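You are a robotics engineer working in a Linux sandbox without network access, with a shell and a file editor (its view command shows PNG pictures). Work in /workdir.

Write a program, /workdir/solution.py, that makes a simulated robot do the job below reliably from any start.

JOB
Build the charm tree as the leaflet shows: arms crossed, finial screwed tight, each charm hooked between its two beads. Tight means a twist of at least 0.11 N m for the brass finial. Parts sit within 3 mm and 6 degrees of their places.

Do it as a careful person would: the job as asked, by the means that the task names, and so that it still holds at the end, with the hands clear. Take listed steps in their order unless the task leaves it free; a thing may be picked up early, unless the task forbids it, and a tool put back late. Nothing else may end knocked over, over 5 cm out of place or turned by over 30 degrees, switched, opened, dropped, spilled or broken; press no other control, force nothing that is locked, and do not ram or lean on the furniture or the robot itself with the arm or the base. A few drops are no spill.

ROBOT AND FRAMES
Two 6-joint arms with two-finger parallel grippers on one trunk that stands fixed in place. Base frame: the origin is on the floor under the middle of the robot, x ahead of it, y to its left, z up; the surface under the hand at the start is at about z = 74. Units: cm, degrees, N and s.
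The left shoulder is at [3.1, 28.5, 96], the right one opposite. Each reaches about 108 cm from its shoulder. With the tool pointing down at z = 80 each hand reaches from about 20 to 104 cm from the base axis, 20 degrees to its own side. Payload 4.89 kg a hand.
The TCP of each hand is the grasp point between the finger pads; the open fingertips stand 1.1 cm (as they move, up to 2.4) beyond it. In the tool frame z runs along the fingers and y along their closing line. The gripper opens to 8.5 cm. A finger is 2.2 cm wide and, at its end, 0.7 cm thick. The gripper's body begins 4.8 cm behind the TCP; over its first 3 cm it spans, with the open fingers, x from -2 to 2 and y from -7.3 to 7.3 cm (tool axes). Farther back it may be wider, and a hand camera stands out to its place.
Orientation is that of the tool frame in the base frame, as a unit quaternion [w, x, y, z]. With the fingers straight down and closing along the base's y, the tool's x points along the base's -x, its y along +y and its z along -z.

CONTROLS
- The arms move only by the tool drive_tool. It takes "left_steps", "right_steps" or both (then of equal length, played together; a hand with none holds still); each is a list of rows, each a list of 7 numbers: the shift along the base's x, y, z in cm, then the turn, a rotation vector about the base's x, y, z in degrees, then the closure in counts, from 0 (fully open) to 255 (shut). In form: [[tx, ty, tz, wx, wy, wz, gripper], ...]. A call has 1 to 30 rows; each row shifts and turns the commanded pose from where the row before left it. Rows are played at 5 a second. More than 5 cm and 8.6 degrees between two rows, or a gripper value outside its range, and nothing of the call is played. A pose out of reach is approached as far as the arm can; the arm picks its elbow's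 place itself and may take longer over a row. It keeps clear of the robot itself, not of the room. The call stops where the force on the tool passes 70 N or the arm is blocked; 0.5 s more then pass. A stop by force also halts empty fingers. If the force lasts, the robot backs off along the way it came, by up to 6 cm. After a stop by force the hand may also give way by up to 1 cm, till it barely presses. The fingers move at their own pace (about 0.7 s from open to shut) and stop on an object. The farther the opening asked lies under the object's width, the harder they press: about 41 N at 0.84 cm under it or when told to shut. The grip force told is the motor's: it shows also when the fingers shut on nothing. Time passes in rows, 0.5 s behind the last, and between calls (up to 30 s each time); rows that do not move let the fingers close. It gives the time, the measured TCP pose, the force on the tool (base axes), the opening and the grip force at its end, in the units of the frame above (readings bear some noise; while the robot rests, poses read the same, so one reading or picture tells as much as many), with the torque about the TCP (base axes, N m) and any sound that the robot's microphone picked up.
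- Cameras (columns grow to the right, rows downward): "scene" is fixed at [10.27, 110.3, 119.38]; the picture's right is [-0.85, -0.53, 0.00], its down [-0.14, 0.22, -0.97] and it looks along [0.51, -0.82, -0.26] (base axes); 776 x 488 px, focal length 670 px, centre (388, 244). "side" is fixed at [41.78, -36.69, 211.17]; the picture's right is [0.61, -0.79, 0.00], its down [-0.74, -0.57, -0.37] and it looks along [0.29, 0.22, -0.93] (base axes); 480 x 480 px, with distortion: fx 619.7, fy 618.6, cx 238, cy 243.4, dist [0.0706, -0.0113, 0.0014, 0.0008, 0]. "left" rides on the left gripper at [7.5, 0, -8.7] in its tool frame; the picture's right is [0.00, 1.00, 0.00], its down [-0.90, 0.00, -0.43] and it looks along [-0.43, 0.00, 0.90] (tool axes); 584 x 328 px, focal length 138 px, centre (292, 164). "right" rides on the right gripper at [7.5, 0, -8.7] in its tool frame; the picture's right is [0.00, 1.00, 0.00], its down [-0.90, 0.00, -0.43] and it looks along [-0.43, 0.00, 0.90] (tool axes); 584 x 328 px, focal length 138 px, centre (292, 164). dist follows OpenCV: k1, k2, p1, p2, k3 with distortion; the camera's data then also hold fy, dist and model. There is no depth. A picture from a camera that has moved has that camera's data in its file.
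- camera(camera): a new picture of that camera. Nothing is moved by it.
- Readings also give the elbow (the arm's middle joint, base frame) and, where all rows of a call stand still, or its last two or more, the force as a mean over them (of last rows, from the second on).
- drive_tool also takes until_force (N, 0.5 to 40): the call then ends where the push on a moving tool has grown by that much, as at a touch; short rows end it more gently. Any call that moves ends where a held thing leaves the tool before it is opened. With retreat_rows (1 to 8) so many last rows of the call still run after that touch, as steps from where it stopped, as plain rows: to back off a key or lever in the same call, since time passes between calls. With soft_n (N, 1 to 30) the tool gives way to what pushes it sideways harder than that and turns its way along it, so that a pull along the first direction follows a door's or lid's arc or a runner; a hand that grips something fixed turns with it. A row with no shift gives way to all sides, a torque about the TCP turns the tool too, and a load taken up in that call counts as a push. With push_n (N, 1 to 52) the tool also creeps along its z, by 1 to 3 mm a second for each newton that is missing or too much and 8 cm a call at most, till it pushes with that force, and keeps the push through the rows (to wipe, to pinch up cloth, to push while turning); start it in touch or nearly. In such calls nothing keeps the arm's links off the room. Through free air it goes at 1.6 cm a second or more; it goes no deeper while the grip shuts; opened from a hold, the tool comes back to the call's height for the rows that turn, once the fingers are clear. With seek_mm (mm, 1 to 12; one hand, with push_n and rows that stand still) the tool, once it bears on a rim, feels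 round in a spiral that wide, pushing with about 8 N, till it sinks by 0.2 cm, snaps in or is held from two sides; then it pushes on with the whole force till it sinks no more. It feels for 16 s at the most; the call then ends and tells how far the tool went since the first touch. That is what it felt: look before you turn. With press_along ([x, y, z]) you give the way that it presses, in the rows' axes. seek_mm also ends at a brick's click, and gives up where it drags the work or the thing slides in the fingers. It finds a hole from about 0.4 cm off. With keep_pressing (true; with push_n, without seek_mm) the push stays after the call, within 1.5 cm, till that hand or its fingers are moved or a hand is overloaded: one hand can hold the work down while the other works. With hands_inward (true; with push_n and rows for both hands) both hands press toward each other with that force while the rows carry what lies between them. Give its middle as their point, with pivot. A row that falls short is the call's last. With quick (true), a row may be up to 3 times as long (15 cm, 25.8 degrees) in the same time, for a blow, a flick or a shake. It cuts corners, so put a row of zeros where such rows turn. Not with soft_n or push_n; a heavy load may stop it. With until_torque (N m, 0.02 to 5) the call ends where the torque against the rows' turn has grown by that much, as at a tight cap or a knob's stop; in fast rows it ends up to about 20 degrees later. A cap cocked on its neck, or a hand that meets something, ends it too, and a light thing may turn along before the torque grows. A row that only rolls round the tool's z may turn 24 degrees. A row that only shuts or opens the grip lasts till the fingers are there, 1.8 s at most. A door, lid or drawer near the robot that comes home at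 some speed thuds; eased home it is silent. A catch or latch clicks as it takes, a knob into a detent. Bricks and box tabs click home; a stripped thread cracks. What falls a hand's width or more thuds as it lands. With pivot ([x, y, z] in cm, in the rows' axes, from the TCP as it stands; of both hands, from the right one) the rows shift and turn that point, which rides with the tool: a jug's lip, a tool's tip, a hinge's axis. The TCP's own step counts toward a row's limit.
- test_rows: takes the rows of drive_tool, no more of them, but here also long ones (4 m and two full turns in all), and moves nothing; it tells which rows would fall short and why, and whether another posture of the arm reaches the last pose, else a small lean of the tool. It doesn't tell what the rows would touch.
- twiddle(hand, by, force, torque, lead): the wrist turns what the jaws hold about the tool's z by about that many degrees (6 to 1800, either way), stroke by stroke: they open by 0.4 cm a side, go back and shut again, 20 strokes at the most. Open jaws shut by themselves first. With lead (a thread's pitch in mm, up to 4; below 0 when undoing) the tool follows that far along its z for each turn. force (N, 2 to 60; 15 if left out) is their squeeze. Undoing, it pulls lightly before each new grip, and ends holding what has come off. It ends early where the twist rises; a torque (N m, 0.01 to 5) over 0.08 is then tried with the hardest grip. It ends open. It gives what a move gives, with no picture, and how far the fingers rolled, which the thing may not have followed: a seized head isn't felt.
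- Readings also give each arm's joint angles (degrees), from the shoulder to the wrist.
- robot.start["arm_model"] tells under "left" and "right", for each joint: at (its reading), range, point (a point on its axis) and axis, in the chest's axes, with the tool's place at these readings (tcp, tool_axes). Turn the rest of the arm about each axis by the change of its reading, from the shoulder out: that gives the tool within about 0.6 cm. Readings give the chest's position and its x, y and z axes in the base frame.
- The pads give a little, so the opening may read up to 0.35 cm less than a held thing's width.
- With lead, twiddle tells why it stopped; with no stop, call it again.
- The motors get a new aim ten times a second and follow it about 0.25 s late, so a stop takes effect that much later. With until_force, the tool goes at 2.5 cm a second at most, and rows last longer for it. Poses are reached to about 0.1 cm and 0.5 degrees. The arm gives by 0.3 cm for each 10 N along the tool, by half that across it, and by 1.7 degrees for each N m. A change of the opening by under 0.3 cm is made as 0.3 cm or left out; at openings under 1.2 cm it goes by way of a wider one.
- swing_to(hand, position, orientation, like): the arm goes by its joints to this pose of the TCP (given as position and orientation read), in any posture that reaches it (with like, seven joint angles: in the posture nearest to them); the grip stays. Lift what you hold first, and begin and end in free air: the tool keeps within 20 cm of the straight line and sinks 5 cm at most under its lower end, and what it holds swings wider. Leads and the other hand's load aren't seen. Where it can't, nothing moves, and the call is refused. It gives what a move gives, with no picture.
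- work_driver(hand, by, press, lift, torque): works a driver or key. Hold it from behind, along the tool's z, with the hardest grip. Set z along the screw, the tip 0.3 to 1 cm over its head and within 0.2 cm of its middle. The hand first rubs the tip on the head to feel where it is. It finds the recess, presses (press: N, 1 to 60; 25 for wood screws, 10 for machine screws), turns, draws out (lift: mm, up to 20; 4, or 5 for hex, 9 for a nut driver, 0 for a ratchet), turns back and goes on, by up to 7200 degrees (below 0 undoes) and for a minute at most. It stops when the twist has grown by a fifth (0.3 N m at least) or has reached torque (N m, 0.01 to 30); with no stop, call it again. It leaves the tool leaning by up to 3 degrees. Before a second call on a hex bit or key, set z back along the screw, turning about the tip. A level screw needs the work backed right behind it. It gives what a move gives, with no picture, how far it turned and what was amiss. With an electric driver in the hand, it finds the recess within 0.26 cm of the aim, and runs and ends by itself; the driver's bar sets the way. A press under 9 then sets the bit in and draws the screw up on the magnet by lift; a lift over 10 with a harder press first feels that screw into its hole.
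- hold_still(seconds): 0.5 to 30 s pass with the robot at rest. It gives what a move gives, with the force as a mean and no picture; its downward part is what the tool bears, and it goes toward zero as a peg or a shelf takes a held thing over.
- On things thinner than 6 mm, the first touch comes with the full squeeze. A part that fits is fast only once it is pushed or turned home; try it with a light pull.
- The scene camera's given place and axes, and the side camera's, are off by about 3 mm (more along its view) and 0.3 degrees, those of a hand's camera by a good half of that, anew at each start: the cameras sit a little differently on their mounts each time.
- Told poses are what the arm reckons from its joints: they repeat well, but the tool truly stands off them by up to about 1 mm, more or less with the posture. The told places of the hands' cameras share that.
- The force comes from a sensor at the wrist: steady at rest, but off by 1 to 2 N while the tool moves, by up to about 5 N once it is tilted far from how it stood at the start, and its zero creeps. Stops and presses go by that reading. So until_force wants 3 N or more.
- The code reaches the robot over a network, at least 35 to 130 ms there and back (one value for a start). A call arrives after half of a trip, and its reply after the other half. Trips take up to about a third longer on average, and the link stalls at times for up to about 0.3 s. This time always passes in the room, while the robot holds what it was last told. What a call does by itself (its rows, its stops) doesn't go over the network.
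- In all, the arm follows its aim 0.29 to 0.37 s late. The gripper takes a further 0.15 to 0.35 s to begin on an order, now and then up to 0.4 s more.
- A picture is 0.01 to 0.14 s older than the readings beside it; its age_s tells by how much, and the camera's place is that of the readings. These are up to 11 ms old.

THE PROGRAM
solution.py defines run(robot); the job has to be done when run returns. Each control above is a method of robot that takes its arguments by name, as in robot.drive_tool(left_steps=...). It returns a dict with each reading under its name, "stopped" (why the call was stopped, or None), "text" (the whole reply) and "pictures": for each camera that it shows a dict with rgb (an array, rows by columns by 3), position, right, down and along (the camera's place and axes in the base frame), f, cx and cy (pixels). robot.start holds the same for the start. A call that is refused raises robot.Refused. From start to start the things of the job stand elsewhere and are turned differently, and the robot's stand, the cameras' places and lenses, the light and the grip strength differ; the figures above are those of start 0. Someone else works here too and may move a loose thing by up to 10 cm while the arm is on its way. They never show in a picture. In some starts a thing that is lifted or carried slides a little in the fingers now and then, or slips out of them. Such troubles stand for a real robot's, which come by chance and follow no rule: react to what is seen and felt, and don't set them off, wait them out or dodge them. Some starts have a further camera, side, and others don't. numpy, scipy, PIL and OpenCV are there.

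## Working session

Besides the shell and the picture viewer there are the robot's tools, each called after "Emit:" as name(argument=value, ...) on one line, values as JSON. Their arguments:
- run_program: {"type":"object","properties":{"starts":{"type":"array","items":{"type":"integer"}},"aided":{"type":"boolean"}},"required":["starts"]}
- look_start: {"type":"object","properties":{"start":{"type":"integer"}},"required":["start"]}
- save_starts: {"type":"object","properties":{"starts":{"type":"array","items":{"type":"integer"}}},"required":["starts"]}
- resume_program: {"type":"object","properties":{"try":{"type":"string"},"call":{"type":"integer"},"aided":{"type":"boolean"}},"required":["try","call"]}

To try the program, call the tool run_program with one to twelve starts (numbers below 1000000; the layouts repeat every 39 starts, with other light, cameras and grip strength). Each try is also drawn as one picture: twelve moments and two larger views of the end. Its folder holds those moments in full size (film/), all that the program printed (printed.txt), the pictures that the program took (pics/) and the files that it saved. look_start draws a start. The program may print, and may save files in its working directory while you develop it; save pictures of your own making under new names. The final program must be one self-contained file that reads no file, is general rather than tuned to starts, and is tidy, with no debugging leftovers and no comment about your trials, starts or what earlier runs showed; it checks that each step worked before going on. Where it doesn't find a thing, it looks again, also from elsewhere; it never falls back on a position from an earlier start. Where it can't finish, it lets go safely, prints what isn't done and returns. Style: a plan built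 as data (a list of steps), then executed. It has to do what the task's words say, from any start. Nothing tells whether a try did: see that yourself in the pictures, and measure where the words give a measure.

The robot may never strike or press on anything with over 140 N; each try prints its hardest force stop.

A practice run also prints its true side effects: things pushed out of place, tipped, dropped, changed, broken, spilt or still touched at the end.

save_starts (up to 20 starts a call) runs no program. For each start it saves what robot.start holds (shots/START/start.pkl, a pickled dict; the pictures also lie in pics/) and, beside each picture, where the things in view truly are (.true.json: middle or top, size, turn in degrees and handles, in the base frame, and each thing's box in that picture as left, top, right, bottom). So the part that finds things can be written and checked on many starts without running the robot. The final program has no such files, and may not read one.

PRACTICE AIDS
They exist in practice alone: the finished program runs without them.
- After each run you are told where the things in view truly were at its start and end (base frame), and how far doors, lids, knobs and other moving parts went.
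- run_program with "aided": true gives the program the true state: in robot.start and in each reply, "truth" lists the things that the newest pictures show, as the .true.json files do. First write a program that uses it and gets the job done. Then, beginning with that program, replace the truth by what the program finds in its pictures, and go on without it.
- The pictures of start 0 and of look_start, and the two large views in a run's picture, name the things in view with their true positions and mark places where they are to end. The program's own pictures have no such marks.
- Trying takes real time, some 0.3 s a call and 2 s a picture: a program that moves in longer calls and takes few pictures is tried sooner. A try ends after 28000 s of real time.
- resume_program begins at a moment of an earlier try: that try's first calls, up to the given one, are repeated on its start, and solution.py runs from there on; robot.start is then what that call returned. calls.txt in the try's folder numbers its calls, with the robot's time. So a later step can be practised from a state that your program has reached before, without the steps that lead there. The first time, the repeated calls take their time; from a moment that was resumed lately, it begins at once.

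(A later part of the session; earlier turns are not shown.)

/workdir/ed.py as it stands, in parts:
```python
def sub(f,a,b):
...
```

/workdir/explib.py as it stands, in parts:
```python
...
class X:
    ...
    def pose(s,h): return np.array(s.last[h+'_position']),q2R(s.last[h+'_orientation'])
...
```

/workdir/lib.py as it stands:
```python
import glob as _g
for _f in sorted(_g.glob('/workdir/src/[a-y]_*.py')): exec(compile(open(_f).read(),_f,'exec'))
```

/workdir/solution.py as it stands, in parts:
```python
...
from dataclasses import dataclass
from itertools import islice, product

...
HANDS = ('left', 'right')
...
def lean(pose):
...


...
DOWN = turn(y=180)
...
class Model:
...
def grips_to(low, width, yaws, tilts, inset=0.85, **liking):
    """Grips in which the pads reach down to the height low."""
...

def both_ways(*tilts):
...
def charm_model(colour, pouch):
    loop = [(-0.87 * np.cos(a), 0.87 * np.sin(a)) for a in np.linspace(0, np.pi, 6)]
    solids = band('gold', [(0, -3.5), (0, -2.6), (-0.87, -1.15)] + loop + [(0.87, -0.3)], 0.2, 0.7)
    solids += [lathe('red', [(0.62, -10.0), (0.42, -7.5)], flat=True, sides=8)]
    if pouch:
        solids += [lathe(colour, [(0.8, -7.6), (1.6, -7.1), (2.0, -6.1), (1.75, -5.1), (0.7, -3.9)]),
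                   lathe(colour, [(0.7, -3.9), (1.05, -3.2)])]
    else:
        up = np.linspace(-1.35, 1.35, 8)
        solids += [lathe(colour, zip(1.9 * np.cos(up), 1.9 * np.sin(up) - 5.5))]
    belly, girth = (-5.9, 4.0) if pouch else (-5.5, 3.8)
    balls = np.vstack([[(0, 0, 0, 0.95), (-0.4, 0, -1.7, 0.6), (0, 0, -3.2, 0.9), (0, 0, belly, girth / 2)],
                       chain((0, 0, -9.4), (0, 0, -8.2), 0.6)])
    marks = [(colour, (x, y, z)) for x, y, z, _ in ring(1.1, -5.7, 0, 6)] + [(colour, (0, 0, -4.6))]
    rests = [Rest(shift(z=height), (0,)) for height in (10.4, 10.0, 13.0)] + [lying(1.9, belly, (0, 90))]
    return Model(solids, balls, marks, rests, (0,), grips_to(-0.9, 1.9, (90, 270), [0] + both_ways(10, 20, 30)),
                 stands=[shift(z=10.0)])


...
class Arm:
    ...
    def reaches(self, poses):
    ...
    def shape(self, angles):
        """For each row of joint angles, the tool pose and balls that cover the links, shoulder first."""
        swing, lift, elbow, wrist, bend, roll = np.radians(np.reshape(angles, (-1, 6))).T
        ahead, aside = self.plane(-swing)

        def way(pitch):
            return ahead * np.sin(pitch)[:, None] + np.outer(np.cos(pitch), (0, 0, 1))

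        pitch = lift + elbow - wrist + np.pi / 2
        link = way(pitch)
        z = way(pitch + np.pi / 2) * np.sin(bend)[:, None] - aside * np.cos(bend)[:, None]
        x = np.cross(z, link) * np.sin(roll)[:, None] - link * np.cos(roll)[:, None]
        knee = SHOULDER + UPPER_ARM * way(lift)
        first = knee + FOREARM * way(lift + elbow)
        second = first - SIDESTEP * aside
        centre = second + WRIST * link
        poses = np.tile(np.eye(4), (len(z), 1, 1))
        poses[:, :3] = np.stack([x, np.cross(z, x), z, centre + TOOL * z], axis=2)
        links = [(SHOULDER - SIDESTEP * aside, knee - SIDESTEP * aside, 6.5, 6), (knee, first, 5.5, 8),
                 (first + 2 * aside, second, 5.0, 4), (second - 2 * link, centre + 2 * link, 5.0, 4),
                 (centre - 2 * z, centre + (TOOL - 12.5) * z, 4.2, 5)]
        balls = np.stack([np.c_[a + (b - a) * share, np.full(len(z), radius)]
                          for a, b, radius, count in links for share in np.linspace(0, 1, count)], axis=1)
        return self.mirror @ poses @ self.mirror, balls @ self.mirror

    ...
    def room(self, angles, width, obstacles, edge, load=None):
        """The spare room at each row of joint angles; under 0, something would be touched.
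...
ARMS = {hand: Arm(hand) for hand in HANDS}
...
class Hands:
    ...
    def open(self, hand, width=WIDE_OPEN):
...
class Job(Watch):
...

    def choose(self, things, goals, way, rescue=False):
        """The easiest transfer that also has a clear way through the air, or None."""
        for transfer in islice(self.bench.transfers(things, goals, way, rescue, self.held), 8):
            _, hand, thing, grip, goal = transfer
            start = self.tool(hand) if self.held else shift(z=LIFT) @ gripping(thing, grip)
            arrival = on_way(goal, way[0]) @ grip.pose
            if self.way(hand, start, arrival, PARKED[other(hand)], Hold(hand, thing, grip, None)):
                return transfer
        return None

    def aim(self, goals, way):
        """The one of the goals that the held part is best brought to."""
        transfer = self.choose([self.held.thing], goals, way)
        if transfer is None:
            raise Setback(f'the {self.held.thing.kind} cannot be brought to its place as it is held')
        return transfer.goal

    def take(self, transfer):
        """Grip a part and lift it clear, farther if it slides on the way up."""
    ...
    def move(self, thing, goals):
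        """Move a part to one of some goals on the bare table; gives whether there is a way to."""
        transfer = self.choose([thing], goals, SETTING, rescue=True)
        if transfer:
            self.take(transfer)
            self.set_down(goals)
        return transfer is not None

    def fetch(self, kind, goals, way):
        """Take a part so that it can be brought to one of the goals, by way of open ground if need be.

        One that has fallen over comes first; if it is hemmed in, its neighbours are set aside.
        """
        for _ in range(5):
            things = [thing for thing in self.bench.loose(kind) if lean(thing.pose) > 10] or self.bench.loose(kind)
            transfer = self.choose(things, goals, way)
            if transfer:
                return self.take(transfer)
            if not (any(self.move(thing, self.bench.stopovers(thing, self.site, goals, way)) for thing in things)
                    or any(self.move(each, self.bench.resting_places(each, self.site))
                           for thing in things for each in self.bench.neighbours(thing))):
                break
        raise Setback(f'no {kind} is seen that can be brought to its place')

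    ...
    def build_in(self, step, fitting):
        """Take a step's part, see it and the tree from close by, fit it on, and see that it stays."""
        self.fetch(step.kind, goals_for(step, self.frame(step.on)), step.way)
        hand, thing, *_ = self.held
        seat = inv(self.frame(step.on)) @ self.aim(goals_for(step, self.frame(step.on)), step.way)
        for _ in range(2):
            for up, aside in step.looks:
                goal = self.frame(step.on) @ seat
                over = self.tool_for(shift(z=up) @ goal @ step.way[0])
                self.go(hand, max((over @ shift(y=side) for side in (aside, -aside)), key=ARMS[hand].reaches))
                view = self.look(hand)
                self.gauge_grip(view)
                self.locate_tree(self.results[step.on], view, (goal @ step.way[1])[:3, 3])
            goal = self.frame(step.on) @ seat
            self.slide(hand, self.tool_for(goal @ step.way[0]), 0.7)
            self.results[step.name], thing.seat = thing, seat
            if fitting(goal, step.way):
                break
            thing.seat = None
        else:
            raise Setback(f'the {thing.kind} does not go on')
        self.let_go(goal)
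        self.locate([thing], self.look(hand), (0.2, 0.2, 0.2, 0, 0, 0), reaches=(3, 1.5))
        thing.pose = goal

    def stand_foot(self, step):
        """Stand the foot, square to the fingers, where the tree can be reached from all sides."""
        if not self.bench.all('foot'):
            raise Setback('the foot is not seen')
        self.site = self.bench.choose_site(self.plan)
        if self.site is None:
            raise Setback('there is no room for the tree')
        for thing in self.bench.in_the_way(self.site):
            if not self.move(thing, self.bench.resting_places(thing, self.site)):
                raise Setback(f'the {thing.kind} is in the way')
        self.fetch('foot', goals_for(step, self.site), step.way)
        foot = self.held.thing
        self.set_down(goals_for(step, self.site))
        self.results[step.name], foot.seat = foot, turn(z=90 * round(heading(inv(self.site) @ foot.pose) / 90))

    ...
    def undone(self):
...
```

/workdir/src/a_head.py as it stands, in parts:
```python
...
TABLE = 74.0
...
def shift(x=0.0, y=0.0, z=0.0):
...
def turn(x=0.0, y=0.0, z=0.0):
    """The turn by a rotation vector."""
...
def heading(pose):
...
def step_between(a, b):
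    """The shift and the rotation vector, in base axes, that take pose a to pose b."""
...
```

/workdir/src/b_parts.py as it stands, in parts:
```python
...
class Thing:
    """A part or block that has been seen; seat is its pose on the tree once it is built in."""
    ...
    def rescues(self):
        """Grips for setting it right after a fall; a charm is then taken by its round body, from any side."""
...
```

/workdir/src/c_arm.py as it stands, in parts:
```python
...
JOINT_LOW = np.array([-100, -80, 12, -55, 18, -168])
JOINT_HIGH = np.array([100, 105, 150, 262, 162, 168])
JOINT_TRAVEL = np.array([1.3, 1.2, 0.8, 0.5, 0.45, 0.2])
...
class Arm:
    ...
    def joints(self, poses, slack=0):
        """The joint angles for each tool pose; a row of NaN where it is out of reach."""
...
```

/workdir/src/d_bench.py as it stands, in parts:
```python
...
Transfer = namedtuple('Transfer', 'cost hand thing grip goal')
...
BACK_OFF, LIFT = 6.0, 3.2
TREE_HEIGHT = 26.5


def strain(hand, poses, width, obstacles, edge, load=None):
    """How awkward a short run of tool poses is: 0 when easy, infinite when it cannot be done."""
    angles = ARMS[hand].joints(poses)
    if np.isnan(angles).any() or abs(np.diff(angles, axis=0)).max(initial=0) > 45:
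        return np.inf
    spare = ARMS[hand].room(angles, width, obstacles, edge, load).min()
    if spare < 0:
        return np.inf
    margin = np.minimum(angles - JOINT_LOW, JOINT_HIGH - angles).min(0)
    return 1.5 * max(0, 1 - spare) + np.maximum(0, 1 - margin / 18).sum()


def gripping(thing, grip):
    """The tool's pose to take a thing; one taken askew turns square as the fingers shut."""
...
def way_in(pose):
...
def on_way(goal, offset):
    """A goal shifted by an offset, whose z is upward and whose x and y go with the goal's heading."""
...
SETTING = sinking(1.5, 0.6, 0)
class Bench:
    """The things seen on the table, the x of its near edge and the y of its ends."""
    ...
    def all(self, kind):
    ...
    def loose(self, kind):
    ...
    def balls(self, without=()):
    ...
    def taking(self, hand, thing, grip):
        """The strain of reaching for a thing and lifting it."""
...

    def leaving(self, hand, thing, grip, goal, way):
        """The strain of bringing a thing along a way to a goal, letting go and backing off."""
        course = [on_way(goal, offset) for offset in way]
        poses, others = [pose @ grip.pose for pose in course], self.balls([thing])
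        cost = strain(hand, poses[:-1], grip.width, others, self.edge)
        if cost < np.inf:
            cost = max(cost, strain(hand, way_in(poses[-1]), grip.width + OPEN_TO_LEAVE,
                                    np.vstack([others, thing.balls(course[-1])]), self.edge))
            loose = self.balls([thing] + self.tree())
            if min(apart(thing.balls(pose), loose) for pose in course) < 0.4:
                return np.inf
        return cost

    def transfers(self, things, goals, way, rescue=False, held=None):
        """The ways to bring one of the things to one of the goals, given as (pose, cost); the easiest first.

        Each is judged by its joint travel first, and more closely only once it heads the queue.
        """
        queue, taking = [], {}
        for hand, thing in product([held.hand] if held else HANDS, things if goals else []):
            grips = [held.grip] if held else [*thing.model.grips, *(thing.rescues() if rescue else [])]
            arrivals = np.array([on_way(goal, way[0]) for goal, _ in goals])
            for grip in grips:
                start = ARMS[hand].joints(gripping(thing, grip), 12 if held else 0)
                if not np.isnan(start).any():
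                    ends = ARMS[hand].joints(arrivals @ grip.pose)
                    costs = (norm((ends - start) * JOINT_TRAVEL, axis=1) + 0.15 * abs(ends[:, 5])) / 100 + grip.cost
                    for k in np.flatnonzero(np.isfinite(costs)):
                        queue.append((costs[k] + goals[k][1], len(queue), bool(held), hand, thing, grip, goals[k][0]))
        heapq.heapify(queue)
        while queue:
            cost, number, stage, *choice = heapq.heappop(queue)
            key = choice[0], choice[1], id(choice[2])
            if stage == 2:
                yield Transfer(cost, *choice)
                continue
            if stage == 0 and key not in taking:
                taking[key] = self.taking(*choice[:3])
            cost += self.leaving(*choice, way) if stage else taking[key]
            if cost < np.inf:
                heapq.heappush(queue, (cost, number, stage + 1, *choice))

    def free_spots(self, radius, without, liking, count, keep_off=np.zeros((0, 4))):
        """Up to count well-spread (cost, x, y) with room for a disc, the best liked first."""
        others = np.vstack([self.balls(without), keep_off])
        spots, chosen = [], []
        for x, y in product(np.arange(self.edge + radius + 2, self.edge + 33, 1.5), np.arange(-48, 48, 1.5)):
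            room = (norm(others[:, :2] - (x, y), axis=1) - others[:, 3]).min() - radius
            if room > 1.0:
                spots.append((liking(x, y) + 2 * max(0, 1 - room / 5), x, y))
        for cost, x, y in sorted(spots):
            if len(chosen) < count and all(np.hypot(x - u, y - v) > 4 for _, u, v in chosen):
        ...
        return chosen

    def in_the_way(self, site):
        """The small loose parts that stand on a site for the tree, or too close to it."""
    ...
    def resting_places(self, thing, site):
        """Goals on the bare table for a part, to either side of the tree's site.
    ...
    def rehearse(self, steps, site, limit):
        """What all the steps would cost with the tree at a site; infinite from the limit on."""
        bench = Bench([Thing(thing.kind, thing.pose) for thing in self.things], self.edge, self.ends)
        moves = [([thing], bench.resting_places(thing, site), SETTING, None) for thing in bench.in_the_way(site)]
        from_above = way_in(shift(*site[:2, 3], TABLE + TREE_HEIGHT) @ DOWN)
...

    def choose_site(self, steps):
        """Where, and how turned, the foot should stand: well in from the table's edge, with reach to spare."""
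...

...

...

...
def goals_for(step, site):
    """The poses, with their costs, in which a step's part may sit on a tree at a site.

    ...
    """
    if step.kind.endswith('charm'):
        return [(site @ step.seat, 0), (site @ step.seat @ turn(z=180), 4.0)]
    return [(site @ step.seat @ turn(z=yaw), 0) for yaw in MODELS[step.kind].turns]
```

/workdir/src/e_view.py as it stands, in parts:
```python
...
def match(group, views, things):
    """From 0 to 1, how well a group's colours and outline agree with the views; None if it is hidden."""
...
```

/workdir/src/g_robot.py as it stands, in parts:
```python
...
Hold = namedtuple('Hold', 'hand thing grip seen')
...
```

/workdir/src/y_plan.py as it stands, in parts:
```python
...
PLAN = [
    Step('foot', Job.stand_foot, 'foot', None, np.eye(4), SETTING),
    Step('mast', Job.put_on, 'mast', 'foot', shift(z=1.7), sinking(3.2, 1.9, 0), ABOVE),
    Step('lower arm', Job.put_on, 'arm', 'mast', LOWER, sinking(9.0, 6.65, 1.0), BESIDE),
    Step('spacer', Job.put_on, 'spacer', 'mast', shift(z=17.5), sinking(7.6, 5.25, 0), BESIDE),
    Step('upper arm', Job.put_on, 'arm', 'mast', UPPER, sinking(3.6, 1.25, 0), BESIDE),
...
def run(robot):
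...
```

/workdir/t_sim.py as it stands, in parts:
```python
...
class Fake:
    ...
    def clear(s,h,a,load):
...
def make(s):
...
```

```bash
cd /workdir && cat dev.py | head -20; time python3 t_marg2.py
```

```text
from lib import *
import tools
KINDS={'round black foot':'foot','red mast':'mast','beaded arm':'arm','red spacer':'spacer','brass finial':'finial','mast block':'mast block','charm block':'charm block','yellow pouch charm':'yellow charm','red ball charm':'red charm','green pouch charm':'green charm','blue ball charm':'blue charm'}
def true_thing(t):
    k=KINDS[t['name']]; c=t['centre']; z=c[2]-t['size'][2]/2
    if k.endswith('charm'): z+=10.0
    return Thing(k,shift(c[0],c[1],z)@turn(z=t['yaw']))
def true_bench(s,edge):
    return Bench([true_thing(t) for t in tools.truth(s) if t['name'] in KINDS],edge)
import json
EDGES={int(k):v for k,v in json.load(open('/workdir/edges.json')).items()}
def layout(s):
    b=true_bench(s%39,EDGES[s%39])
    if not b.all('mast block'): b.things.append(Thing('mast block',shift(z=-.7)@b.all('mast')[0].pose))
    if not b.all('charm block'):
        c=[t for t in b.things if t.kind.endswith('charm')]; p=np.mean([t.pose[:3,3] for t in c],0)
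        b.things.append(Thing('charm block',shift(p[0],p[1],74)@turn(z=heading(c[0].pose))))
    return b
def tool_of(d,h):
    T=np.eye(4); T[:3,:3]=Rotation.from_quat(d[h+'_orientation'],scalar_first=True).as_matrix(); T[:3,3]=d[h+'_position']; return T
== 6 (71.4, 12, -90) first yellow charm
left 1 tilt 0 room [1.91, 0.45, 0.3, 0.33] [2.3, 1.65, -0.3] margin [ 90.  73.  63. 148.  72.  87.] take [np.float64(0.5), inf]
left 2 tilt 10 room [0.88, 0.47, 0.32, 0.33] [0.97, 0.72, -0.48] margin [ 86.  71.  60. 152.  62.  64.] take [np.float64(0.0), inf]
left 3 tilt 10 room [1.91, 0.46, 0.31, 0.34] [3.8, 1.77, 0.6] margin [ 94.  74.  59. 146.  62.  83.] take [inf, inf]
left 4 tilt 10 room [1.91, 0.46, 0.31, 0.34] [3.8, 1.77, -0.02] margin [ 94.  74.  59. 146.  62.  72.] take [inf, inf]
left 7 tilt 20 room [1.93, 0.51, 0.37, 0.36] [4.1, 1.64, 0.6] margin [ 98.  75.  57. 144.  52.  78.] take [inf, inf]
left 8 tilt 20 room [1.93, 0.51, 0.37, 0.36] [4.1, 1.64, 0.6] margin [ 98.  75.  57. 144.  52.  76.] take [inf, inf]
left 11 tilt 30 room [1.93, 0.51, 0.35, 0.35] [3.69, 1.48, 0.6] margin [ 96.  75.  54. 143.  42.  73.] take [inf, inf]
left 12 tilt 30 room [1.93, 0.51, 0.35, 0.35] [3.69, 1.48, 0.6] margin [ 96.  75.  54. 143.  42.  80.] take [inf, inf]
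right 2 tilt 10 room [0.88, 0.47, 0.32, 0.33] [0.97, 0.72, -0.48] margin [ 67.  48.  23. 150.  63. 109.] take [np.float64(0.0), np.float64(0.0)]
== 27 (79.7, 3, -90) first yellow charm
left 1 tilt 0 room [1.91, 0.45, 0.3, 0.33] [2.3, 1.65, -0.3] margin [ 84.  57.  36. 150.  72.  93.] take [inf, inf]
left 2 tilt 10 room [0.88, 0.47, 0.32, 0.33] [0.97, 0.72, -0.48] margin [ 81.  54.  27. 142.  62.  59.] take [inf, np.float64(0.2)]
left 3 tilt 10 room [1.91, 0.46, 0.31, 0.34] [3.8, 1.77, 0.6] margin [ 88.  60.  43. 153.  62.  89.] take [inf, inf]
left 4 tilt 10 room [1.91, 0.46, 0.31, 0.34] [3.8, 1.77, -0.02] margin [ 88.  60.  43. 153.  62.  65.] take [inf, inf]
left 7 tilt 20 room [1.93, 0.51, 0.37, 0.36] [4.1, 1.64, 0.6] margin [ 91.  61.  50. 149.  52.  85.] take [inf, inf]
left 8 tilt 20 room [1.93, 0.51, 0.37, 0.36] [4.1, 1.64, 0.6] margin [ 91.  61.  50. 149.  52.  68.] take [inf, inf]
left 11 tilt 30 room [1.93, 0.51, 0.35, 0.35] [3.69, 1.48, 0.6] margin [ 94.  62.  55. 146.  42.  82.] take [inf, inf]
left 12 tilt 30 room [1.93, 0.51, 0.35, 0.35] [3.69, 1.48, 0.6] margin [ 94.  62.  55. 146.  42.  71.] take [inf, inf]
right 2 tilt 10 room [0.88, 0.47, 0.32, 0.33] [0.97, 0.72, -0.48] margin [ 76.  45.  15. 144.  63. 101.] take [inf, np.float64(0.0)]
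== 28 (76, 3.1, -45) second red charm
left 4 tilt 10 room [1.91, 0.45, 0.3, 0.33] [4.36, 1.77, 0.6] margin [ 76.  46.  20. 153.  68.   9.] take [inf]
left 8 tilt 20 room [1.92, 0.49, 0.34, 0.36] [2.78, 1.27, 0.6] margin [ 77.  52.  39. 139.  64.   9.] take [inf]
right 0 tilt 0 room [1.91, 0.45, 0.3, 0.33] [4.37, 1.65, 0.6] margin [ 83.  46.  13. 139.  72.  48.] take [inf]
right 1 tilt 0 room [1.91, 0.45, 0.3, 0.33] [4.37, 1.65, -0.13] margin [ 83.  46.  13. 139.  72. 106.] take [inf]
right 4 tilt 10 room [1.91, 0.45, 0.3, 0.33] [4.36, 1.77, 0.6] margin [ 80.  50.  24. 149.  63.  51.] take [inf]
right 8 tilt 20 room [1.92, 0.49, 0.34, 0.36] [2.78, 1.27, 0.6] margin [ 77.  51.  31. 150.  53.  52.] take [inf]
== 2 (76, -1.5, -45) second red charm
left 4 tilt 10 room [1.91, 0.45, 0.3, 0.33] [4.36, 1.77, 0.6] margin [ 73.  38.   5. 146.  68.   6.] take [inf]
left 8 tilt 20 room [1.92, 0.49, 0.34, 0.36] [2.78, 1.27, 0.6] margin [ 74.  48.  30. 143.  65.   6.] take [inf]
right 0 tilt 0 room [1.91, 0.45, 0.3, 0.33] [4.37, 1.65, 0.6] margin [ 86.  51.  23. 144.  72.  45.] take [np.float64(0.0)]
right 1 tilt 0 room [1.91, 0.45, 0.3, 0.33] [4.37, 1.65, -0.13] margin [ 86.  51.  23. 144.  72. 109.] take [np.float64(0.9)]
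right 2 tilt 10 room [1.91, 0.46, 0.31, 0.33] [4.48, 1.8, 0.6] margin [ 89.  45.   9. 131.  64.  42.] take [np.float64(0.0)]
right 4 tilt 10 room [1.91, 0.45, 0.3, 0.33] [4.36, 1.77, 0.6] margin [ 83.  53.  32. 153.  63.  47.] take [np.float64(0.3)]
right 5 tilt 10 room [1.91, 0.46, 0.31, 0.33] [4.48, 1.8, 0.6] margin [ 89.  45.   9. 131.  64. 112.] take [np.float64(0.8)]
right 8 tilt 20 room [1.92, 0.49, 0.34, 0.36] [2.78, 1.27, 0.6] margin [ 80.  55.  39. 146.  54.  49.] take [inf]
real	0m0.924s
user	0m0.869s
sys	0m0.136s
```

```bash
cd /workdir && cat lib.py; cat > t_mc.py <<'EOF'
# quick Monte Carlo of the planner alone (no paths): site choice, then the build with realistic play; counts flips / stuck
from t_sim import *
def play(b0,site,rng,order=PLAN):
    b=Bench([Thing(t.kind,t.pose) for t in b0.things],b0.edge,b0.ends); out=[]
    for t in b.in_the_way(site):
        tr=next(b.transfers([t],b.resting_places(t,site),SETTING),None)
        if tr: t.pose=tr.goal
    F={None:shift(*rng.normal(0,.2,2))@site@turn(z=rng.normal(0,1.2))}
    for step in order:
        if not step.kind: continue
        frame=F[step.on]
        tr=first(b,step,frame)
        if tr is None:
            out.append('none '+step.name); t=b.loose(step.kind)[0]; t.pose,t.seat=frame@step.seat,step.seat; F[step.name]=frame; continue
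        t=tr.thing; goal=tr.goal
        if 'charm' in step.kind:
            T=shift(z=LIFT)@gripping(t,tr.grip); slid=rng.random()<.25
            P=shift(z=LIFT-rng.uniform(0,.7)*slid+rng.normal(0,.05))@t.pose
            pivot=T@shift(z=1.4); t.pose=pivot@turn(y=rng.normal(0,1.5 if slid else .5))@inv(pivot)@P
            held=Hold(tr.hand,t,tr.grip._replace(pose=inv(t.pose)@T),None)
            r=next(b.transfers([t],goals_for(step,frame),step.way,False,held),None)
            if r is None: out.append('stuck '+step.name)
            else: goal=r.goal
            if abs(step_between(goal,frame@step.seat)[5])>90: out.append('flip '+step.name)
        t.seat=inv(frame)@goal
        wob={'mast':(.4,1.5),'arm':(.5,2)}.get(step.kind,(0,0))
        t.pose=goal@turn(*rng.normal(0,wob[0],2),rng.normal(0,wob[1])); F[step.name]=t.pose@inv(t.seat)
    return out
def first(b,step,frame):
    return next(b.transfers(b.loose(step.kind),goals_for(step,frame),step.way),None)
if __name__=='__main__':
  for s in eval(sys.argv[1]):
    j=make(s); b=j.bench; t0=time.time(); site=b.choose_site(PLAN); t1=time.time(); rng=np.random.default_rng(s)
    res=[play(b,site,rng) for _ in range(10)]
    print(s,'edge',b.edge,np.r_[site[:2,3],round(heading(site))],'%.0fs'%(t1-t0),'bad %d'%sum(map(bool,res)),dict(Counter(sum(res,[]))),flush=True)
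EOF
(python3 t_mc.py "list(range(0,39,2))" > v/mc_B0.txt 2>&1 &) ; timeout 570 python3 t_mc.py "list(range(1,39,2))" > v/mc_B1.txt 2>&1; sort -n v/mc_B0.txt v/mc_B1.txt
```

```text
import glob as _g
for _f in sorted(_g.glob('/workdir/src/[a-y]_*.py')): exec(compile(open(_f).read(),_f,'exec'))
0 edge 59.0 [ 72.7   3.  -45. ] 47s bad 0 {}
1 edge 64.0 [ 73.2  -7.5 -45. ] 41s bad 0 {}
2 edge 59.0 [ 75.7  -1.5 -45. ] 89s bad 0 {}
3 edge 59.0 [ 75.7   0.  -45. ] 52s bad 0 {}
4 edge 64.0 [ 73.2  -3.  -45. ] 54s bad 1 {'flip first red charm': 1}
5 edge 59.0 [ 69.7   1.5 -45. ] 95s bad 0 {}
6 edge 59.0 [ 71.2  12.  -90. ] 63s bad 9 {'flip first yellow charm': 9}
7 edge 59.0 [ 71.2   6.  -45. ] 94s bad 0 {}
8 edge 59.0 [ 69.7   6.  -45. ] 65s bad 0 {}
9 edge 64.0 [ 83.7  13.5 -90. ] 35s bad 10 {'flip first yellow charm': 10, 'stuck second yellow charm': 1}
10 edge 69.0 [ 78.2  -6.  -90. ] 45s bad 0 {}
```

```bash
cd /workdir && pkill -f t_mc.py; sort -n v/mc_B0.txt v/mc_B1.txt | tail -5; cat > t_tmp.py <<'EOF'
from t_sim import *
import cProfile,pstats
j=make(3); b=j.bench
cProfile.run('b.rehearse(PLAN,shift(75.7,0,TABLE)@turn(z=-45),150)','v/prof')
pstats.Stats('v/prof').sort_stats('cumtime').print_stats(14)
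EOF
OMP_NUM_THREADS=1 python3 t_tmp.py | tail -25; uptime; cat ed.py build.py
```

```text
7 edge 59.0 [ 71.2   6.  -45. ] 94s bad 0 {}
8 edge 59.0 [ 69.7   6.  -45. ] 65s bad 0 {}
9 edge 64.0 [ 83.7  13.5 -90. ] 35s bad 10 {'flip first yellow charm': 10, 'stuck second yellow charm': 1}
10 edge 69.0 [ 78.2  -6.  -90. ] 45s bad 0 {}
12 edge 59.0 [ 71.2   9.  -45. ] 78s bad 1 {'none second red charm': 1}
Fri Dec 25 07:08:06 2026    v/prof

         4351333 function calls in 3.186 seconds

   Ordered by: cumulative time
   List reduced from 160 to 14 due to restriction <14>

   ncalls  tottime  percall  cumtime  percall filename:lineno(function)
        1    0.000    0.000    3.186    3.186 {built-in method builtins.exec}
        1    0.000    0.000    3.186    3.186 <string>:1(<module>)
        1    0.001    0.001    3.186    3.186 /workdir/src/d_bench.py:177(rehearse)
       14    0.000    0.000    3.184    0.227 {built-in method builtins.next}
       28    0.019    0.001    3.184    0.114 /workdir/src/d_bench.py:90(transfers)
      744    0.010    0.000    2.392    0.003 /workdir/src/d_bench.py:77(leaving)
     1667    0.025    0.000    2.201    0.001 /workdir/src/d_bench.py:15(strain)
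     1648    0.242    0.000    1.749    0.001 /workdir/src/c_arm.py:99(room)
     1648    0.205    0.000    1.128    0.001 /workdir/src/c_arm.py:68(shape)
     3562    0.194    0.000    0.796    0.000 /workdir/src/c_arm.py:40(joints)
    24862    0.030    0.000    0.370    0.000 /workdir/src/b_parts.py:217(balls)
     1667    0.011    0.000    0.360    0.000 /workdir/src/d_bench.py:69(balls)


 07:08:06 up 12:27,  0 users,  load average: 1.24, 1.56, 1.36
def sub(f,a,b):
    f='/workdir/src/'+f+'.py'; s=open(f).read(); assert s.count(a)==1,(f,a,s.count(a)); open(f,'w').write(s.replace(a,b))
import sys,glob,os
mode=sys.argv[1] if len(sys.argv)>1 else 'final'
files=[f for f in sorted(glob.glob('/workdir/src/[a-y]_*.py'))]
def text(extra=()): return ''.join(open(f).read() for f in files+[f'/workdir/src/{e}.py' for e in extra])
if __name__=='__main__':
    open('/workdir/solution.py','w').write(text(sys.argv[1:] if mode!='final' else ()))
```

```bash
cd /workdir
cat > t_tmp.py <<'EOF'
from ed import sub
sub('a_head','from itertools import islice, product','from itertools import islice, permutations, product')
sub('b_parts',"""    return Model(solids, balls, marks, rests, (0,), grips_to(-0.9, 1.9, (90, 270), [0] + both_ways(10, 20, 30)),
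                 stands=[shift(z=10.0)])""","""    return Model(solids, balls, marks, rests, (0,), grips_to(-0.9, 1.9, (90, 270), range(-30, 31, 5)),
                 stands=[shift(z=10.0)])""")
sub('c_arm',"""        balls = np.stack([np.c_[a + (b - a) * share, np.full(len(z), radius)]
                          for a, b, radius, count in links for share in np.linspace(0, 1, count)], axis=1)
""","""        balls = np.hstack([np.insert(np.linspace(a, b, count, axis=1), 3, radius, axis=2)
                           for a, b, radius, count in links])
""")
sub('d_bench',"""TREE_HEIGHT = 26.5
""","""TREE_HEIGHT = 26.5
HELD_LEEWAY = 0.25
FLIPPED, NO_WAY = 12.0, 30.0
""")
sub('d_bench',"def strain(hand, poses, width, obstacles, edge, load=None):","def strain(hand, poses, width, obstacles, edge, leeway=0.0):")
sub('d_bench',"""    spare = ARMS[hand].room(angles, width, obstacles, edge, load).min()
    if spare < 0:""","""    spare = ARMS[hand].room(angles, width, obstacles, edge).min()
    if spare < -leeway:""")
sub('d_bench',"def leaving(self, hand, thing, grip, goal, way):","def leaving(self, hand, thing, grip, goal, way, leeway):")
sub('d_bench',"cost = strain(hand, poses[:-1], grip.width, others, self.edge)","cost = strain(hand, poses[:-1], grip.width, others, self.edge, leeway)")
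sub('d_bench',"np.vstack([others, thing.balls(course[-1])]), self.edge))","np.vstack([others, thing.balls(course[-1])]), self.edge, leeway))")
sub('d_bench',"""        Each is judged by its joint travel first, and more closely only once it heads the queue.
""","""        Each is judged by its joint travel first, and more closely only once it heads the queue. A part
        that is held already may use up a little of the margin kept round the gripper.
""")
sub('d_bench',"cost += self.leaving(*choice, way) if stage else taking[key]","cost += self.leaving(*choice, way, HELD_LEEWAY if held else 0) if stage else taking[key]")
sub('d_bench',"""    def free_spots(self""",'''    def lined_up(self, steps, site):
        """The loose parts for the first of the steps, in the order that suits the later steps of its kind too."""
        def effort(thing, step):
            transfers = self.transfers([thing], goals_for(step, site), step.way)
            return next((transfer.cost for transfer in transfers), NO_WAY)

        things, alike = self.loose(steps[0].kind), [step for step in steps if step.kind == steps[0].kind]
        if len(things) < 2:
            return things
        return min(permutations(things), key=lambda order: sum(map(effort, order, alike)))

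    def free_spots(self''')
s=open('src/d_bench.py').read()
a=s.index("        moves = [([thing], bench.resting_places"); b=s.index("    def choose_site")
s=s[:a]+'''
        def move(things, goals, way, seat=None):
            for transfer in bench.transfers(things, goals, way):
                transfer.thing.pose, transfer.thing.seat = transfer.goal, seat
                return transfer.cost
            return NO_WAY

        from_above = way_in(shift(*site[:2, 3], TABLE + TREE_HEIGHT) @ DOWN)
        total = 0 if any(ARMS[hand].reaches(from_above) for hand in HANDS) else NO_WAY
        total += sum(2 + move([thing], bench.resting_places(thing, site), SETTING) for thing in bench.in_the_way(site))
        for k, step in enumerate(steps):
            if step.kind:
                total += move(bench.lined_up(steps[k:], site)[:1], goals_for(step, site), step.way, step.seat)
            elif step.seat is not None:
                for thing in bench.all(step.on):
                    thing.pose = site @ step.seat
            if total >= limit:
                return np.inf
        return total

'''+s[b:]
open('src/d_bench.py','w').write(s)
sub('d_bench',"turn(z=180), 4.0)]","turn(z=180), FLIPPED)]")
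sub('h_job','''    def fetch(self, kind, goals, way):
        """Take a part so that it can be brought to one of the goals, by way of open ground if need be.

        One that has fallen over comes first; if it is hemmed in, its neighbours are set aside.
        """
        for _ in range(5):
            things = [thing for thing in self.bench.loose(kind) if lean(thing.pose) > 10] or self.bench.loose(kind)
            transfer = self.choose(things, goals, way)
            if transfer:
                return self.take(transfer)
''','''    def fetch(self, step, site):
        """Take a step's part so that it can be brought to a tree at a site, by way of open ground if need be.

        One that has fallen over comes first; if it is hemmed in, its neighbours are set aside.
        """
        kind, goals, way = step.kind, goals_for(step, site), step.way
        for _ in range(5):
            fallen = [thing for thing in self.bench.loose(kind) if lean(thing.pose) > 10]
            things = fallen or self.bench.lined_up(self.undone(), site)
            for thing in things:
                if transfer := self.choose(thing, goals, way):
                    return self.take(transfer)
''')
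sub('h_job',"self.fetch(step.kind, goals_for(step, self.frame(step.on)), step.way)","self.fetch(step, self.frame(step.on))")
sub('h_job',"self.fetch('foot', goals_for(step, self.site), step.way)","self.fetch(step, self.site)")
sub('h_job','''    def choose(self, things, goals, way, rescue=False):
        """The easiest transfer that also has a clear way through the air, or None."""
        for transfer in islice(self.bench.transfers(things, goals, way, rescue, self.held), 8):
            _, hand, thing, grip, goal = transfer''','''    def choose(self, thing, goals, way, rescue=False):
        """The easiest transfer of a thing that also has a clear way through the air, or None."""
        for transfer in islice(self.bench.transfers([thing], goals, way, rescue, self.held), 8):
            _, hand, _, grip, goal = transfer''')
sub('h_job',"self.choose([self.held.thing], goals, way)","self.choose(self.held.thing, goals, way)")
sub('h_job',"self.choose([thing], goals, SETTING, rescue=True)","self.choose(thing, goals, SETTING, rescue=True)")
EOF
python3 t_tmp.py && grep -n "transfers(" src/*.py
```

```text
src/d_bench.py:92:    def transfers(self, things, goals, way, rescue=False, held=None):
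src/d_bench.py:125:            transfers = self.transfers([thing], goals_for(step, site), step.way)
src/d_bench.py:180:        for transfer in self.transfers([thing], self.resting_places(thing, site), SETTING, rescue=True):
src/d_bench.py:188:                good += [(transfer.goal, onward.cost) for onward in islice(bench.transfers([rested], goals, way), 1)]
src/d_bench.py:196:            for transfer in bench.transfers(things, goals, way):
src/h_job.py:171:        for transfer in islice(self.bench.transfers([thing], goals, way, rescue, self.held), 8):
```

```bash
cd /workdir && cat > t_tmp.py <<'EOF'
from ed import sub
s=open('src/d_bench.py').read()
a=s.index("    def transfers(self"); b=s.index("    def free_spots")
s=s[:a]+'''    def transfers(self, thing, goals, way, rescue=False, held=None):
        """The ways to bring a thing to one of the goals, given as (pose, cost); the easiest first.

        Each is judged by its joint travel first, and more closely only once it heads the queue. A part
        that is held already may use up a little of the margin kept round the gripper.
        """
        grips = [held.grip] if held else [*thing.model.grips, *(thing.rescues() if rescue else [])]
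        arrivals = np.array([on_way(goal, way[0]) for goal, _ in goals])
        queue, taking = [], {}
        for hand, grip in product([held.hand] if held else HANDS, grips if goals else []):
            start = ARMS[hand].joints(gripping(thing, grip), 12 if held else 0)
            if not np.isnan(start).any():
                ends = ARMS[hand].joints(arrivals @ grip.pose)
                costs = (norm((ends - start) * JOINT_TRAVEL, axis=1) + 0.15 * abs(ends[:, 5])) / 100 + grip.cost
                for k in np.flatnonzero(np.isfinite(costs)):
                    queue.append((costs[k] + goals[k][1], len(queue), bool(held), hand, thing, grip, goals[k][0]))
        heapq.heapify(queue)
        while queue:
            cost, number, stage, *choice = heapq.heappop(queue)
            key = choice[0], id(choice[2])
            if stage == 2:
                yield Transfer(cost, *choice)
                continue
            if stage == 0 and key not in taking:
                taking[key] = self.taking(*choice[:3])
            cost += self.leaving(*choice, way, HELD_LEEWAY if held else 0) if stage else taking[key]
            if cost < np.inf:
                heapq.heappush(queue, (cost, number, stage + 1, *choice))

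    def lined_up(self, steps, site):
        """The loose parts for the first of the steps, in the order that suits the later steps of its kind too."""
        def effort(thing, step):
            transfers = self.transfers(thing, goals_for(step, site), step.way)
            return next((transfer.cost for transfer in transfers), NO_WAY)

        things, alike = self.loose(steps[0].kind), [step for step in steps if step.kind == steps[0].kind]
        if len(things) < 2:
            return things
        return min(permutations(things), key=lambda order: sum(map(effort, order, alike)))

'''+s[b:]
open('src/d_bench.py','w').write(s)
sub('d_bench',"self.transfers([thing], self.resting_places","self.transfers(thing, self.resting_places")
sub('d_bench',"bench.transfers([rested], goals","bench.transfers(rested, goals")
sub('d_bench','''        def move(things, goals, way, seat=None):
            for transfer in bench.transfers(things, goals, way):
                transfer.thing.pose, transfer.thing.seat = transfer.goal, seat
''','''        def move(thing, goals, way, seat=None):
            for transfer in bench.transfers(thing, goals, way):
                thing.pose, thing.seat = transfer.goal, seat
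''')
sub('d_bench',"move([thing], bench.resting","move(thing, bench.resting")
sub('d_bench','''                total += move(bench.lined_up(steps[k:], site)[:1], goals_for(step, site), step.way, step.seat)
''','''                for thing in bench.lined_up(steps[k:], site)[:1]:
                    total += move(thing, goals_for(step, site), step.way, step.seat)
''')
sub('h_job',"self.bench.transfers([thing], goals, way, rescue, self.held), 8)","self.bench.transfers(thing, goals, way, rescue, self.held), 12)")
EOF
python3 t_tmp.py && python3 - <<'EOF'
s=open('/workdir/t_mc.py').read()
s=s.replace("b.transfers([t],","b.transfers(t,")
s=s.replace("        if not step.kind: continue\n","        if not step.kind:\n            if step.seat is not None: t=b.all('finial')[0]; t.pose=t.pose@shift(z=-.6)\n            continue\n")
s=s.replace("    return next(b.transfers(b.loose(step.kind),goals_for(step,frame),step.way),None)","    k=[p.name for p in PLAN].index(step.name)\n    return next((tr for t in b.lined_up(PLAN[k:],frame) for tr in b.transfers(t,goals_for(step,frame),step.way)),None)")
s=s.replace("'bad %d'","'cost %.0f'%b.rehearse(PLAN,site,999),'bad %d'")
open('/workdir/t_mc.py','w').write(s)
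EOF
export OMP_NUM_THREADS=1 OPENBLAS_NUM_THREADS=1
(python3 t_mc.py "[6,9,27,28,2,4,12]+list(range(14,39,2))+[0,8,10]" > v/mc_C0.txt 2>&1 &) ; (python3 t_mc.py "[s for s in range(1,39,2) if s not in (9,27)]" > v/mc_C1.txt 2>&1 &); sleep 560; sort -n v/mc_C0.txt v/mc_C1.txt
```

```text
1 edge 64.0 [ 77.7  -6.  -45. ] 49s cost 24 bad 0 {}
3 edge 59.0 [ 75.7   0.  -45. ] 67s cost 22 bad 0 {}
5 edge 59.0 [ 69.7   1.5 -90. ] 124s cost 21 bad 0 {}
6 edge 59.0 [71.2 12.   0. ] 88s cost 24 bad 0 {}
7 edge 59.0 [ 75.7  10.5 -90. ] 102s cost 23 bad 0 {}
9 edge 64.0 [ 83.7  13.5 -90. ] 36s cost 25 bad 1 {'flip first red charm': 1}
27 edge 59.0 [75.7  1.5 90. ] 107s cost 25 bad 2 {'stuck second green charm': 1, 'none second yellow charm': 1}
28 edge 64.0 [ 76.2   1.5 -45. ] 84s cost 27 bad 0 {}
```

```bash
cd /workdir && sleep 575; sort -n v/mc_C0.txt v/mc_C1.txt
```

```text
1 edge 64.0 [ 77.7  -6.  -45. ] 49s cost 24 bad 0 {}
2 edge 59.0 [ 75.7  -1.5 -45. ] 106s cost 21 bad 0 {}
3 edge 59.0 [ 75.7   0.  -45. ] 67s cost 22 bad 0 {}
4 edge 64.0 [ 76.2   0.  -45. ] 59s cost 23 bad 0 {}
5 edge 59.0 [ 69.7   1.5 -90. ] 124s cost 21 bad 0 {}
6 edge 59.0 [71.2 12.   0. ] 88s cost 24 bad 0 {}
7 edge 59.0 [ 75.7  10.5 -90. ] 102s cost 23 bad 0 {}
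9 edge 64.0 [ 83.7  13.5 -90. ] 36s cost 25 bad 1 {'flip first red charm': 1}
11 edge 59.0 [ 75.7   0.  -45. ] 119s cost 22 bad 0 {}
12 edge 59.0 [ 69.7   4.5 -45. ] 64s cost 22 bad 0 {}
13 edge 64.0 [ 76.2   0.  -45. ] 54s cost 25 bad 1 {'flip first red charm': 1}
14 edge 64.0 [ 77.7  10.5 -90. ] 64s cost 24 bad 0 {}
15 edge 59.0 [ 72.7  -3.  -90. ] 76s cost 21 bad 0 {}
16 edge 59.0 [ 74.2   0.  -45. ] 114s cost 21 bad 0 {}
17 edge 59.0 [ 75.7   0.  -45. ] 86s cost 21 bad 0 {}
19 edge 59.0 [ 69.7   9.  -45. ] 74s cost 22 bad 0 {}
21 edge 64.0 [ 76.2   9.  -90. ] 45s cost 26 bad 4 {'flip first yellow charm': 4}
27 edge 59.0 [75.7  1.5 90. ] 107s cost 25 bad 2 {'stuck second green charm': 1, 'none second yellow charm': 1}
28 edge 64.0 [ 76.2   1.5 -45. ] 84s cost 27 bad 0 {}
```

```bash
cd /workdir && sleep 575; sort -n v/mc_C0.txt v/mc_C1.txt | wc -l
```

```text
28
```

```bash
cd /workdir && sleep 575; sort -n v/mc_C0.txt v/mc_C1.txt
```

```text
1 edge 64.0 [ 77.7  -6.  -45. ] 49s cost 24 bad 0 {}
2 edge 59.0 [ 75.7  -1.5 -45. ] 106s cost 21 bad 0 {}
3 edge 59.0 [ 75.7   0.  -45. ] 67s cost 22 bad 0 {}
4 edge 64.0 [ 76.2   0.  -45. ] 59s cost 23 bad 0 {}
5 edge 59.0 [ 69.7   1.5 -90. ] 124s cost 21 bad 0 {}
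6 edge 59.0 [71.2 12.   0. ] 88s cost 24 bad 0 {}
7 edge 59.0 [ 75.7  10.5 -90. ] 102s cost 23 bad 0 {}
9 edge 64.0 [ 83.7  13.5 -90. ] 36s cost 25 bad 1 {'flip first red charm': 1}
11 edge 59.0 [ 75.7   0.  -45. ] 119s cost 22 bad 0 {}
12 edge 59.0 [ 69.7   4.5 -45. ] 64s cost 22 bad 0 {}
13 edge 64.0 [ 76.2   0.  -45. ] 54s cost 25 bad 1 {'flip first red charm': 1}
14 edge 64.0 [ 77.7  10.5 -90. ] 64s cost 24 bad 0 {}
15 edge 59.0 [ 72.7  -3.  -90. ] 76s cost 21 bad 0 {}
16 edge 59.0 [ 74.2   0.  -45. ] 114s cost 21 bad 0 {}
17 edge 59.0 [ 75.7   0.  -45. ] 86s cost 21 bad 0 {}
18 edge 59.0 [ 68.2   9.  -45. ] 112s cost 24 bad 0 {}
19 edge 59.0 [ 69.7   9.  -45. ] 74s cost 22 bad 0 {}
20 edge 59.0 [ 75.7   0.  -45. ] 117s cost 21 bad 0 {}
21 edge 64.0 [ 76.2   9.  -90. ] 45s cost 26 bad 4 {'flip first yellow charm': 4}
22 edge 59.0 [ 75.7   4.5 -45. ] 95s cost 21 bad 0 {}
23 edge 59.0 [ 75.7  10.5 -90. ] 91s cost 23 bad 1 {'stuck first blue charm': 1}
24 edge 64.0 [ 76.2   0.  -45. ] 78s cost 26 bad 1 {'stuck second red charm': 1}
25 edge 59.0 [ 72.7   3.  -45. ] 78s cost 21 bad 0 {}
26 edge 59.0 [ 75.7  -6.  -45. ] 111s cost 21 bad 1 {'flip first green charm': 1}
27 edge 59.0 [75.7  1.5 90. ] 107s cost 25 bad 2 {'stuck second green charm': 1, 'none second yellow charm': 1}
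28 edge 64.0 [ 76.2   1.5 -45. ] 84s cost 27 bad 0 {}
28 edge 64.0 [ 76.2   1.5 -45. ] 87s cost 27 bad 0 {}
29 edge 59.0 [ 80.2  12.  -90. ] 74s cost 22 bad 0 {}
30 edge 59.0 [ 75.7   0.  -45. ] 82s cost 22 bad 0 {}
31 edge 64.0 [ 76.2   0.  -45. ] 63s cost 23 bad 0 {}
32 edge 59.0 [ 72.7   4.5 -45. ] 76s cost 22 bad 0 {}
33 edge 59.0 [ 75.7   4.5 -45. ] 102s cost 22 bad 0 {}
35 edge 59.0 [ 78.7   3.  -45. ] 91s cost 24 bad 1 {'stuck second yellow charm': 1}
37 edge 59.0 [ 75.7   0.  -45. ] 96s cost 22 bad 1 {'stuck first green charm': 1}
```

```bash
cd /workdir && cat > t_mc2.py <<'EOF'
# why does a played build get stuck / flip? sites from v/mc_*.txt
from t_mc import *
import re,glob,t_mc
def sites(pat):
    out={}
    for f in glob.glob(pat):
        for l in open(f):
            m=re.match(r'(\d+) edge \S+ \[(.*?)\]',l)
            if m: x,y,w=map(float,m[2].split()); out[int(m[1])]=shift(x,y,TABLE)@turn(z=w)
    return out
LOG=[]
old=t_mc.first
def first2(b,step,frame):
    tr=old(b,step,frame)
    if tr and 'charm' in step.kind:
        course=[on_way(tr.goal,o) for o in step.way]; poses=[p@tr.grip.pose for p in course]; poses=poses[:-1]+way_in(poses[-1]); A=ARMS[tr.hand]
        a=A.joints(poses,25); others=b.balls([tr.thing])
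        r=min(A.room(a[:4],tr.grip.width,others,b.edge).min(),A.room(a[4:],tr.grip.width+1.2,np.vstack([others,tr.thing.balls(course[-1])]),b.edge).min())
        LOG.append((step.name,'%s cost %.1f tilt %.0f room %.2f'%(tr.hand,tr.cost,180-lean(tr.grip.pose),r),np.minimum(a-JOINT_LOW,JOINT_HIGH-a).min(0).round(0)))
    return tr
t_mc.first=first2
if __name__=='__main__':
  S=sites(sys.argv[1])
  for s in eval(sys.argv[2]):
    b=make(s).bench; rng=np.random.default_rng(s); bad=0
    for _ in range(int(sys.argv[3])):
        LOG.clear(); res=play(b,S[s],rng); bad+=bool(res)
        for r in res: print(' ',s,r,[l[1:] for l in LOG if r.endswith(l[0])],flush=True)
    print(s,'bad',bad,flush=True)
EOF
export OMP_NUM_THREADS=1 OPENBLAS_NUM_THREADS=1; sort -n v/mc_C0.txt v/mc_C1.txt | grep -E "^(0|8|10|34|36|38) "; timeout 560 python3 t_mc2.py "v/mc_C*.txt" "[9,13,21,23,24,26,27,35,37]" 10
```

```text
34 edge 59.0 [ 75.7   9.  -90. ] 112s cost 22 bad 0 {}
  9 flip first red charm [('left cost 1.5 tilt 0 room 0.31', array([ 98.,  59.,  40., 152.,  71.,  78.]))]
9 bad 1
  13 flip first red charm [('right cost 14.0 tilt 10 room 0.29', array([ 67.,  53.,  32., 151.,  62.,  93.]))]
13 bad 1
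  21 flip first yellow charm [('left cost 14.2 tilt 15 room 0.33', array([ 94.,  63.,  51., 149.,  57.,  81.]))]
  21 flip first yellow charm [('left cost 14.7 tilt 25 room 0.35', array([ 97.,  65.,  57., 144.,  47.,  82.]))]
  21 flip first yellow charm [('left cost 14.2 tilt 15 room 0.33', array([ 94.,  63.,  50., 150.,  58.,  80.]))]
  21 flip first yellow charm [('left cost 14.2 tilt 15 room 0.34', array([ 94.,  64.,  53., 148.,  57.,  84.]))]
21 bad 4
  23 stuck first blue charm [('left cost 1.6 tilt 5 room 0.29', array([ 87.,  48.,  10., 138.,  71., 157.]))]
23 bad 1
  24 stuck second red charm [('right cost 3.0 tilt 5 room 0.28', array([ 86.,  41.,   2., 129.,  69.,  43.]))]
24 bad 1
  26 flip first green charm [('right cost 1.7 tilt 0 room 0.28', array([ 78.,  48.,   8., 131.,  72., 144.]))]
26 bad 1
  27 stuck second green charm [('right cost 2.7 tilt 5 room 0.28', array([ 78.,  47.,   7., 136.,  69.,   6.]))]
  27 none second yellow charm []
27 bad 2
  35 stuck second yellow charm [('right cost 2.2 tilt 5 room 0.29', array([ 82.,  41.,   2., 131.,  68.,  52.]))]
35 bad 1
  37 stuck first green charm [('right cost 1.8 tilt 5 room 0.28', array([ 76.,  48.,  10., 137.,  69., 144.]))]
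37 bad 1
```

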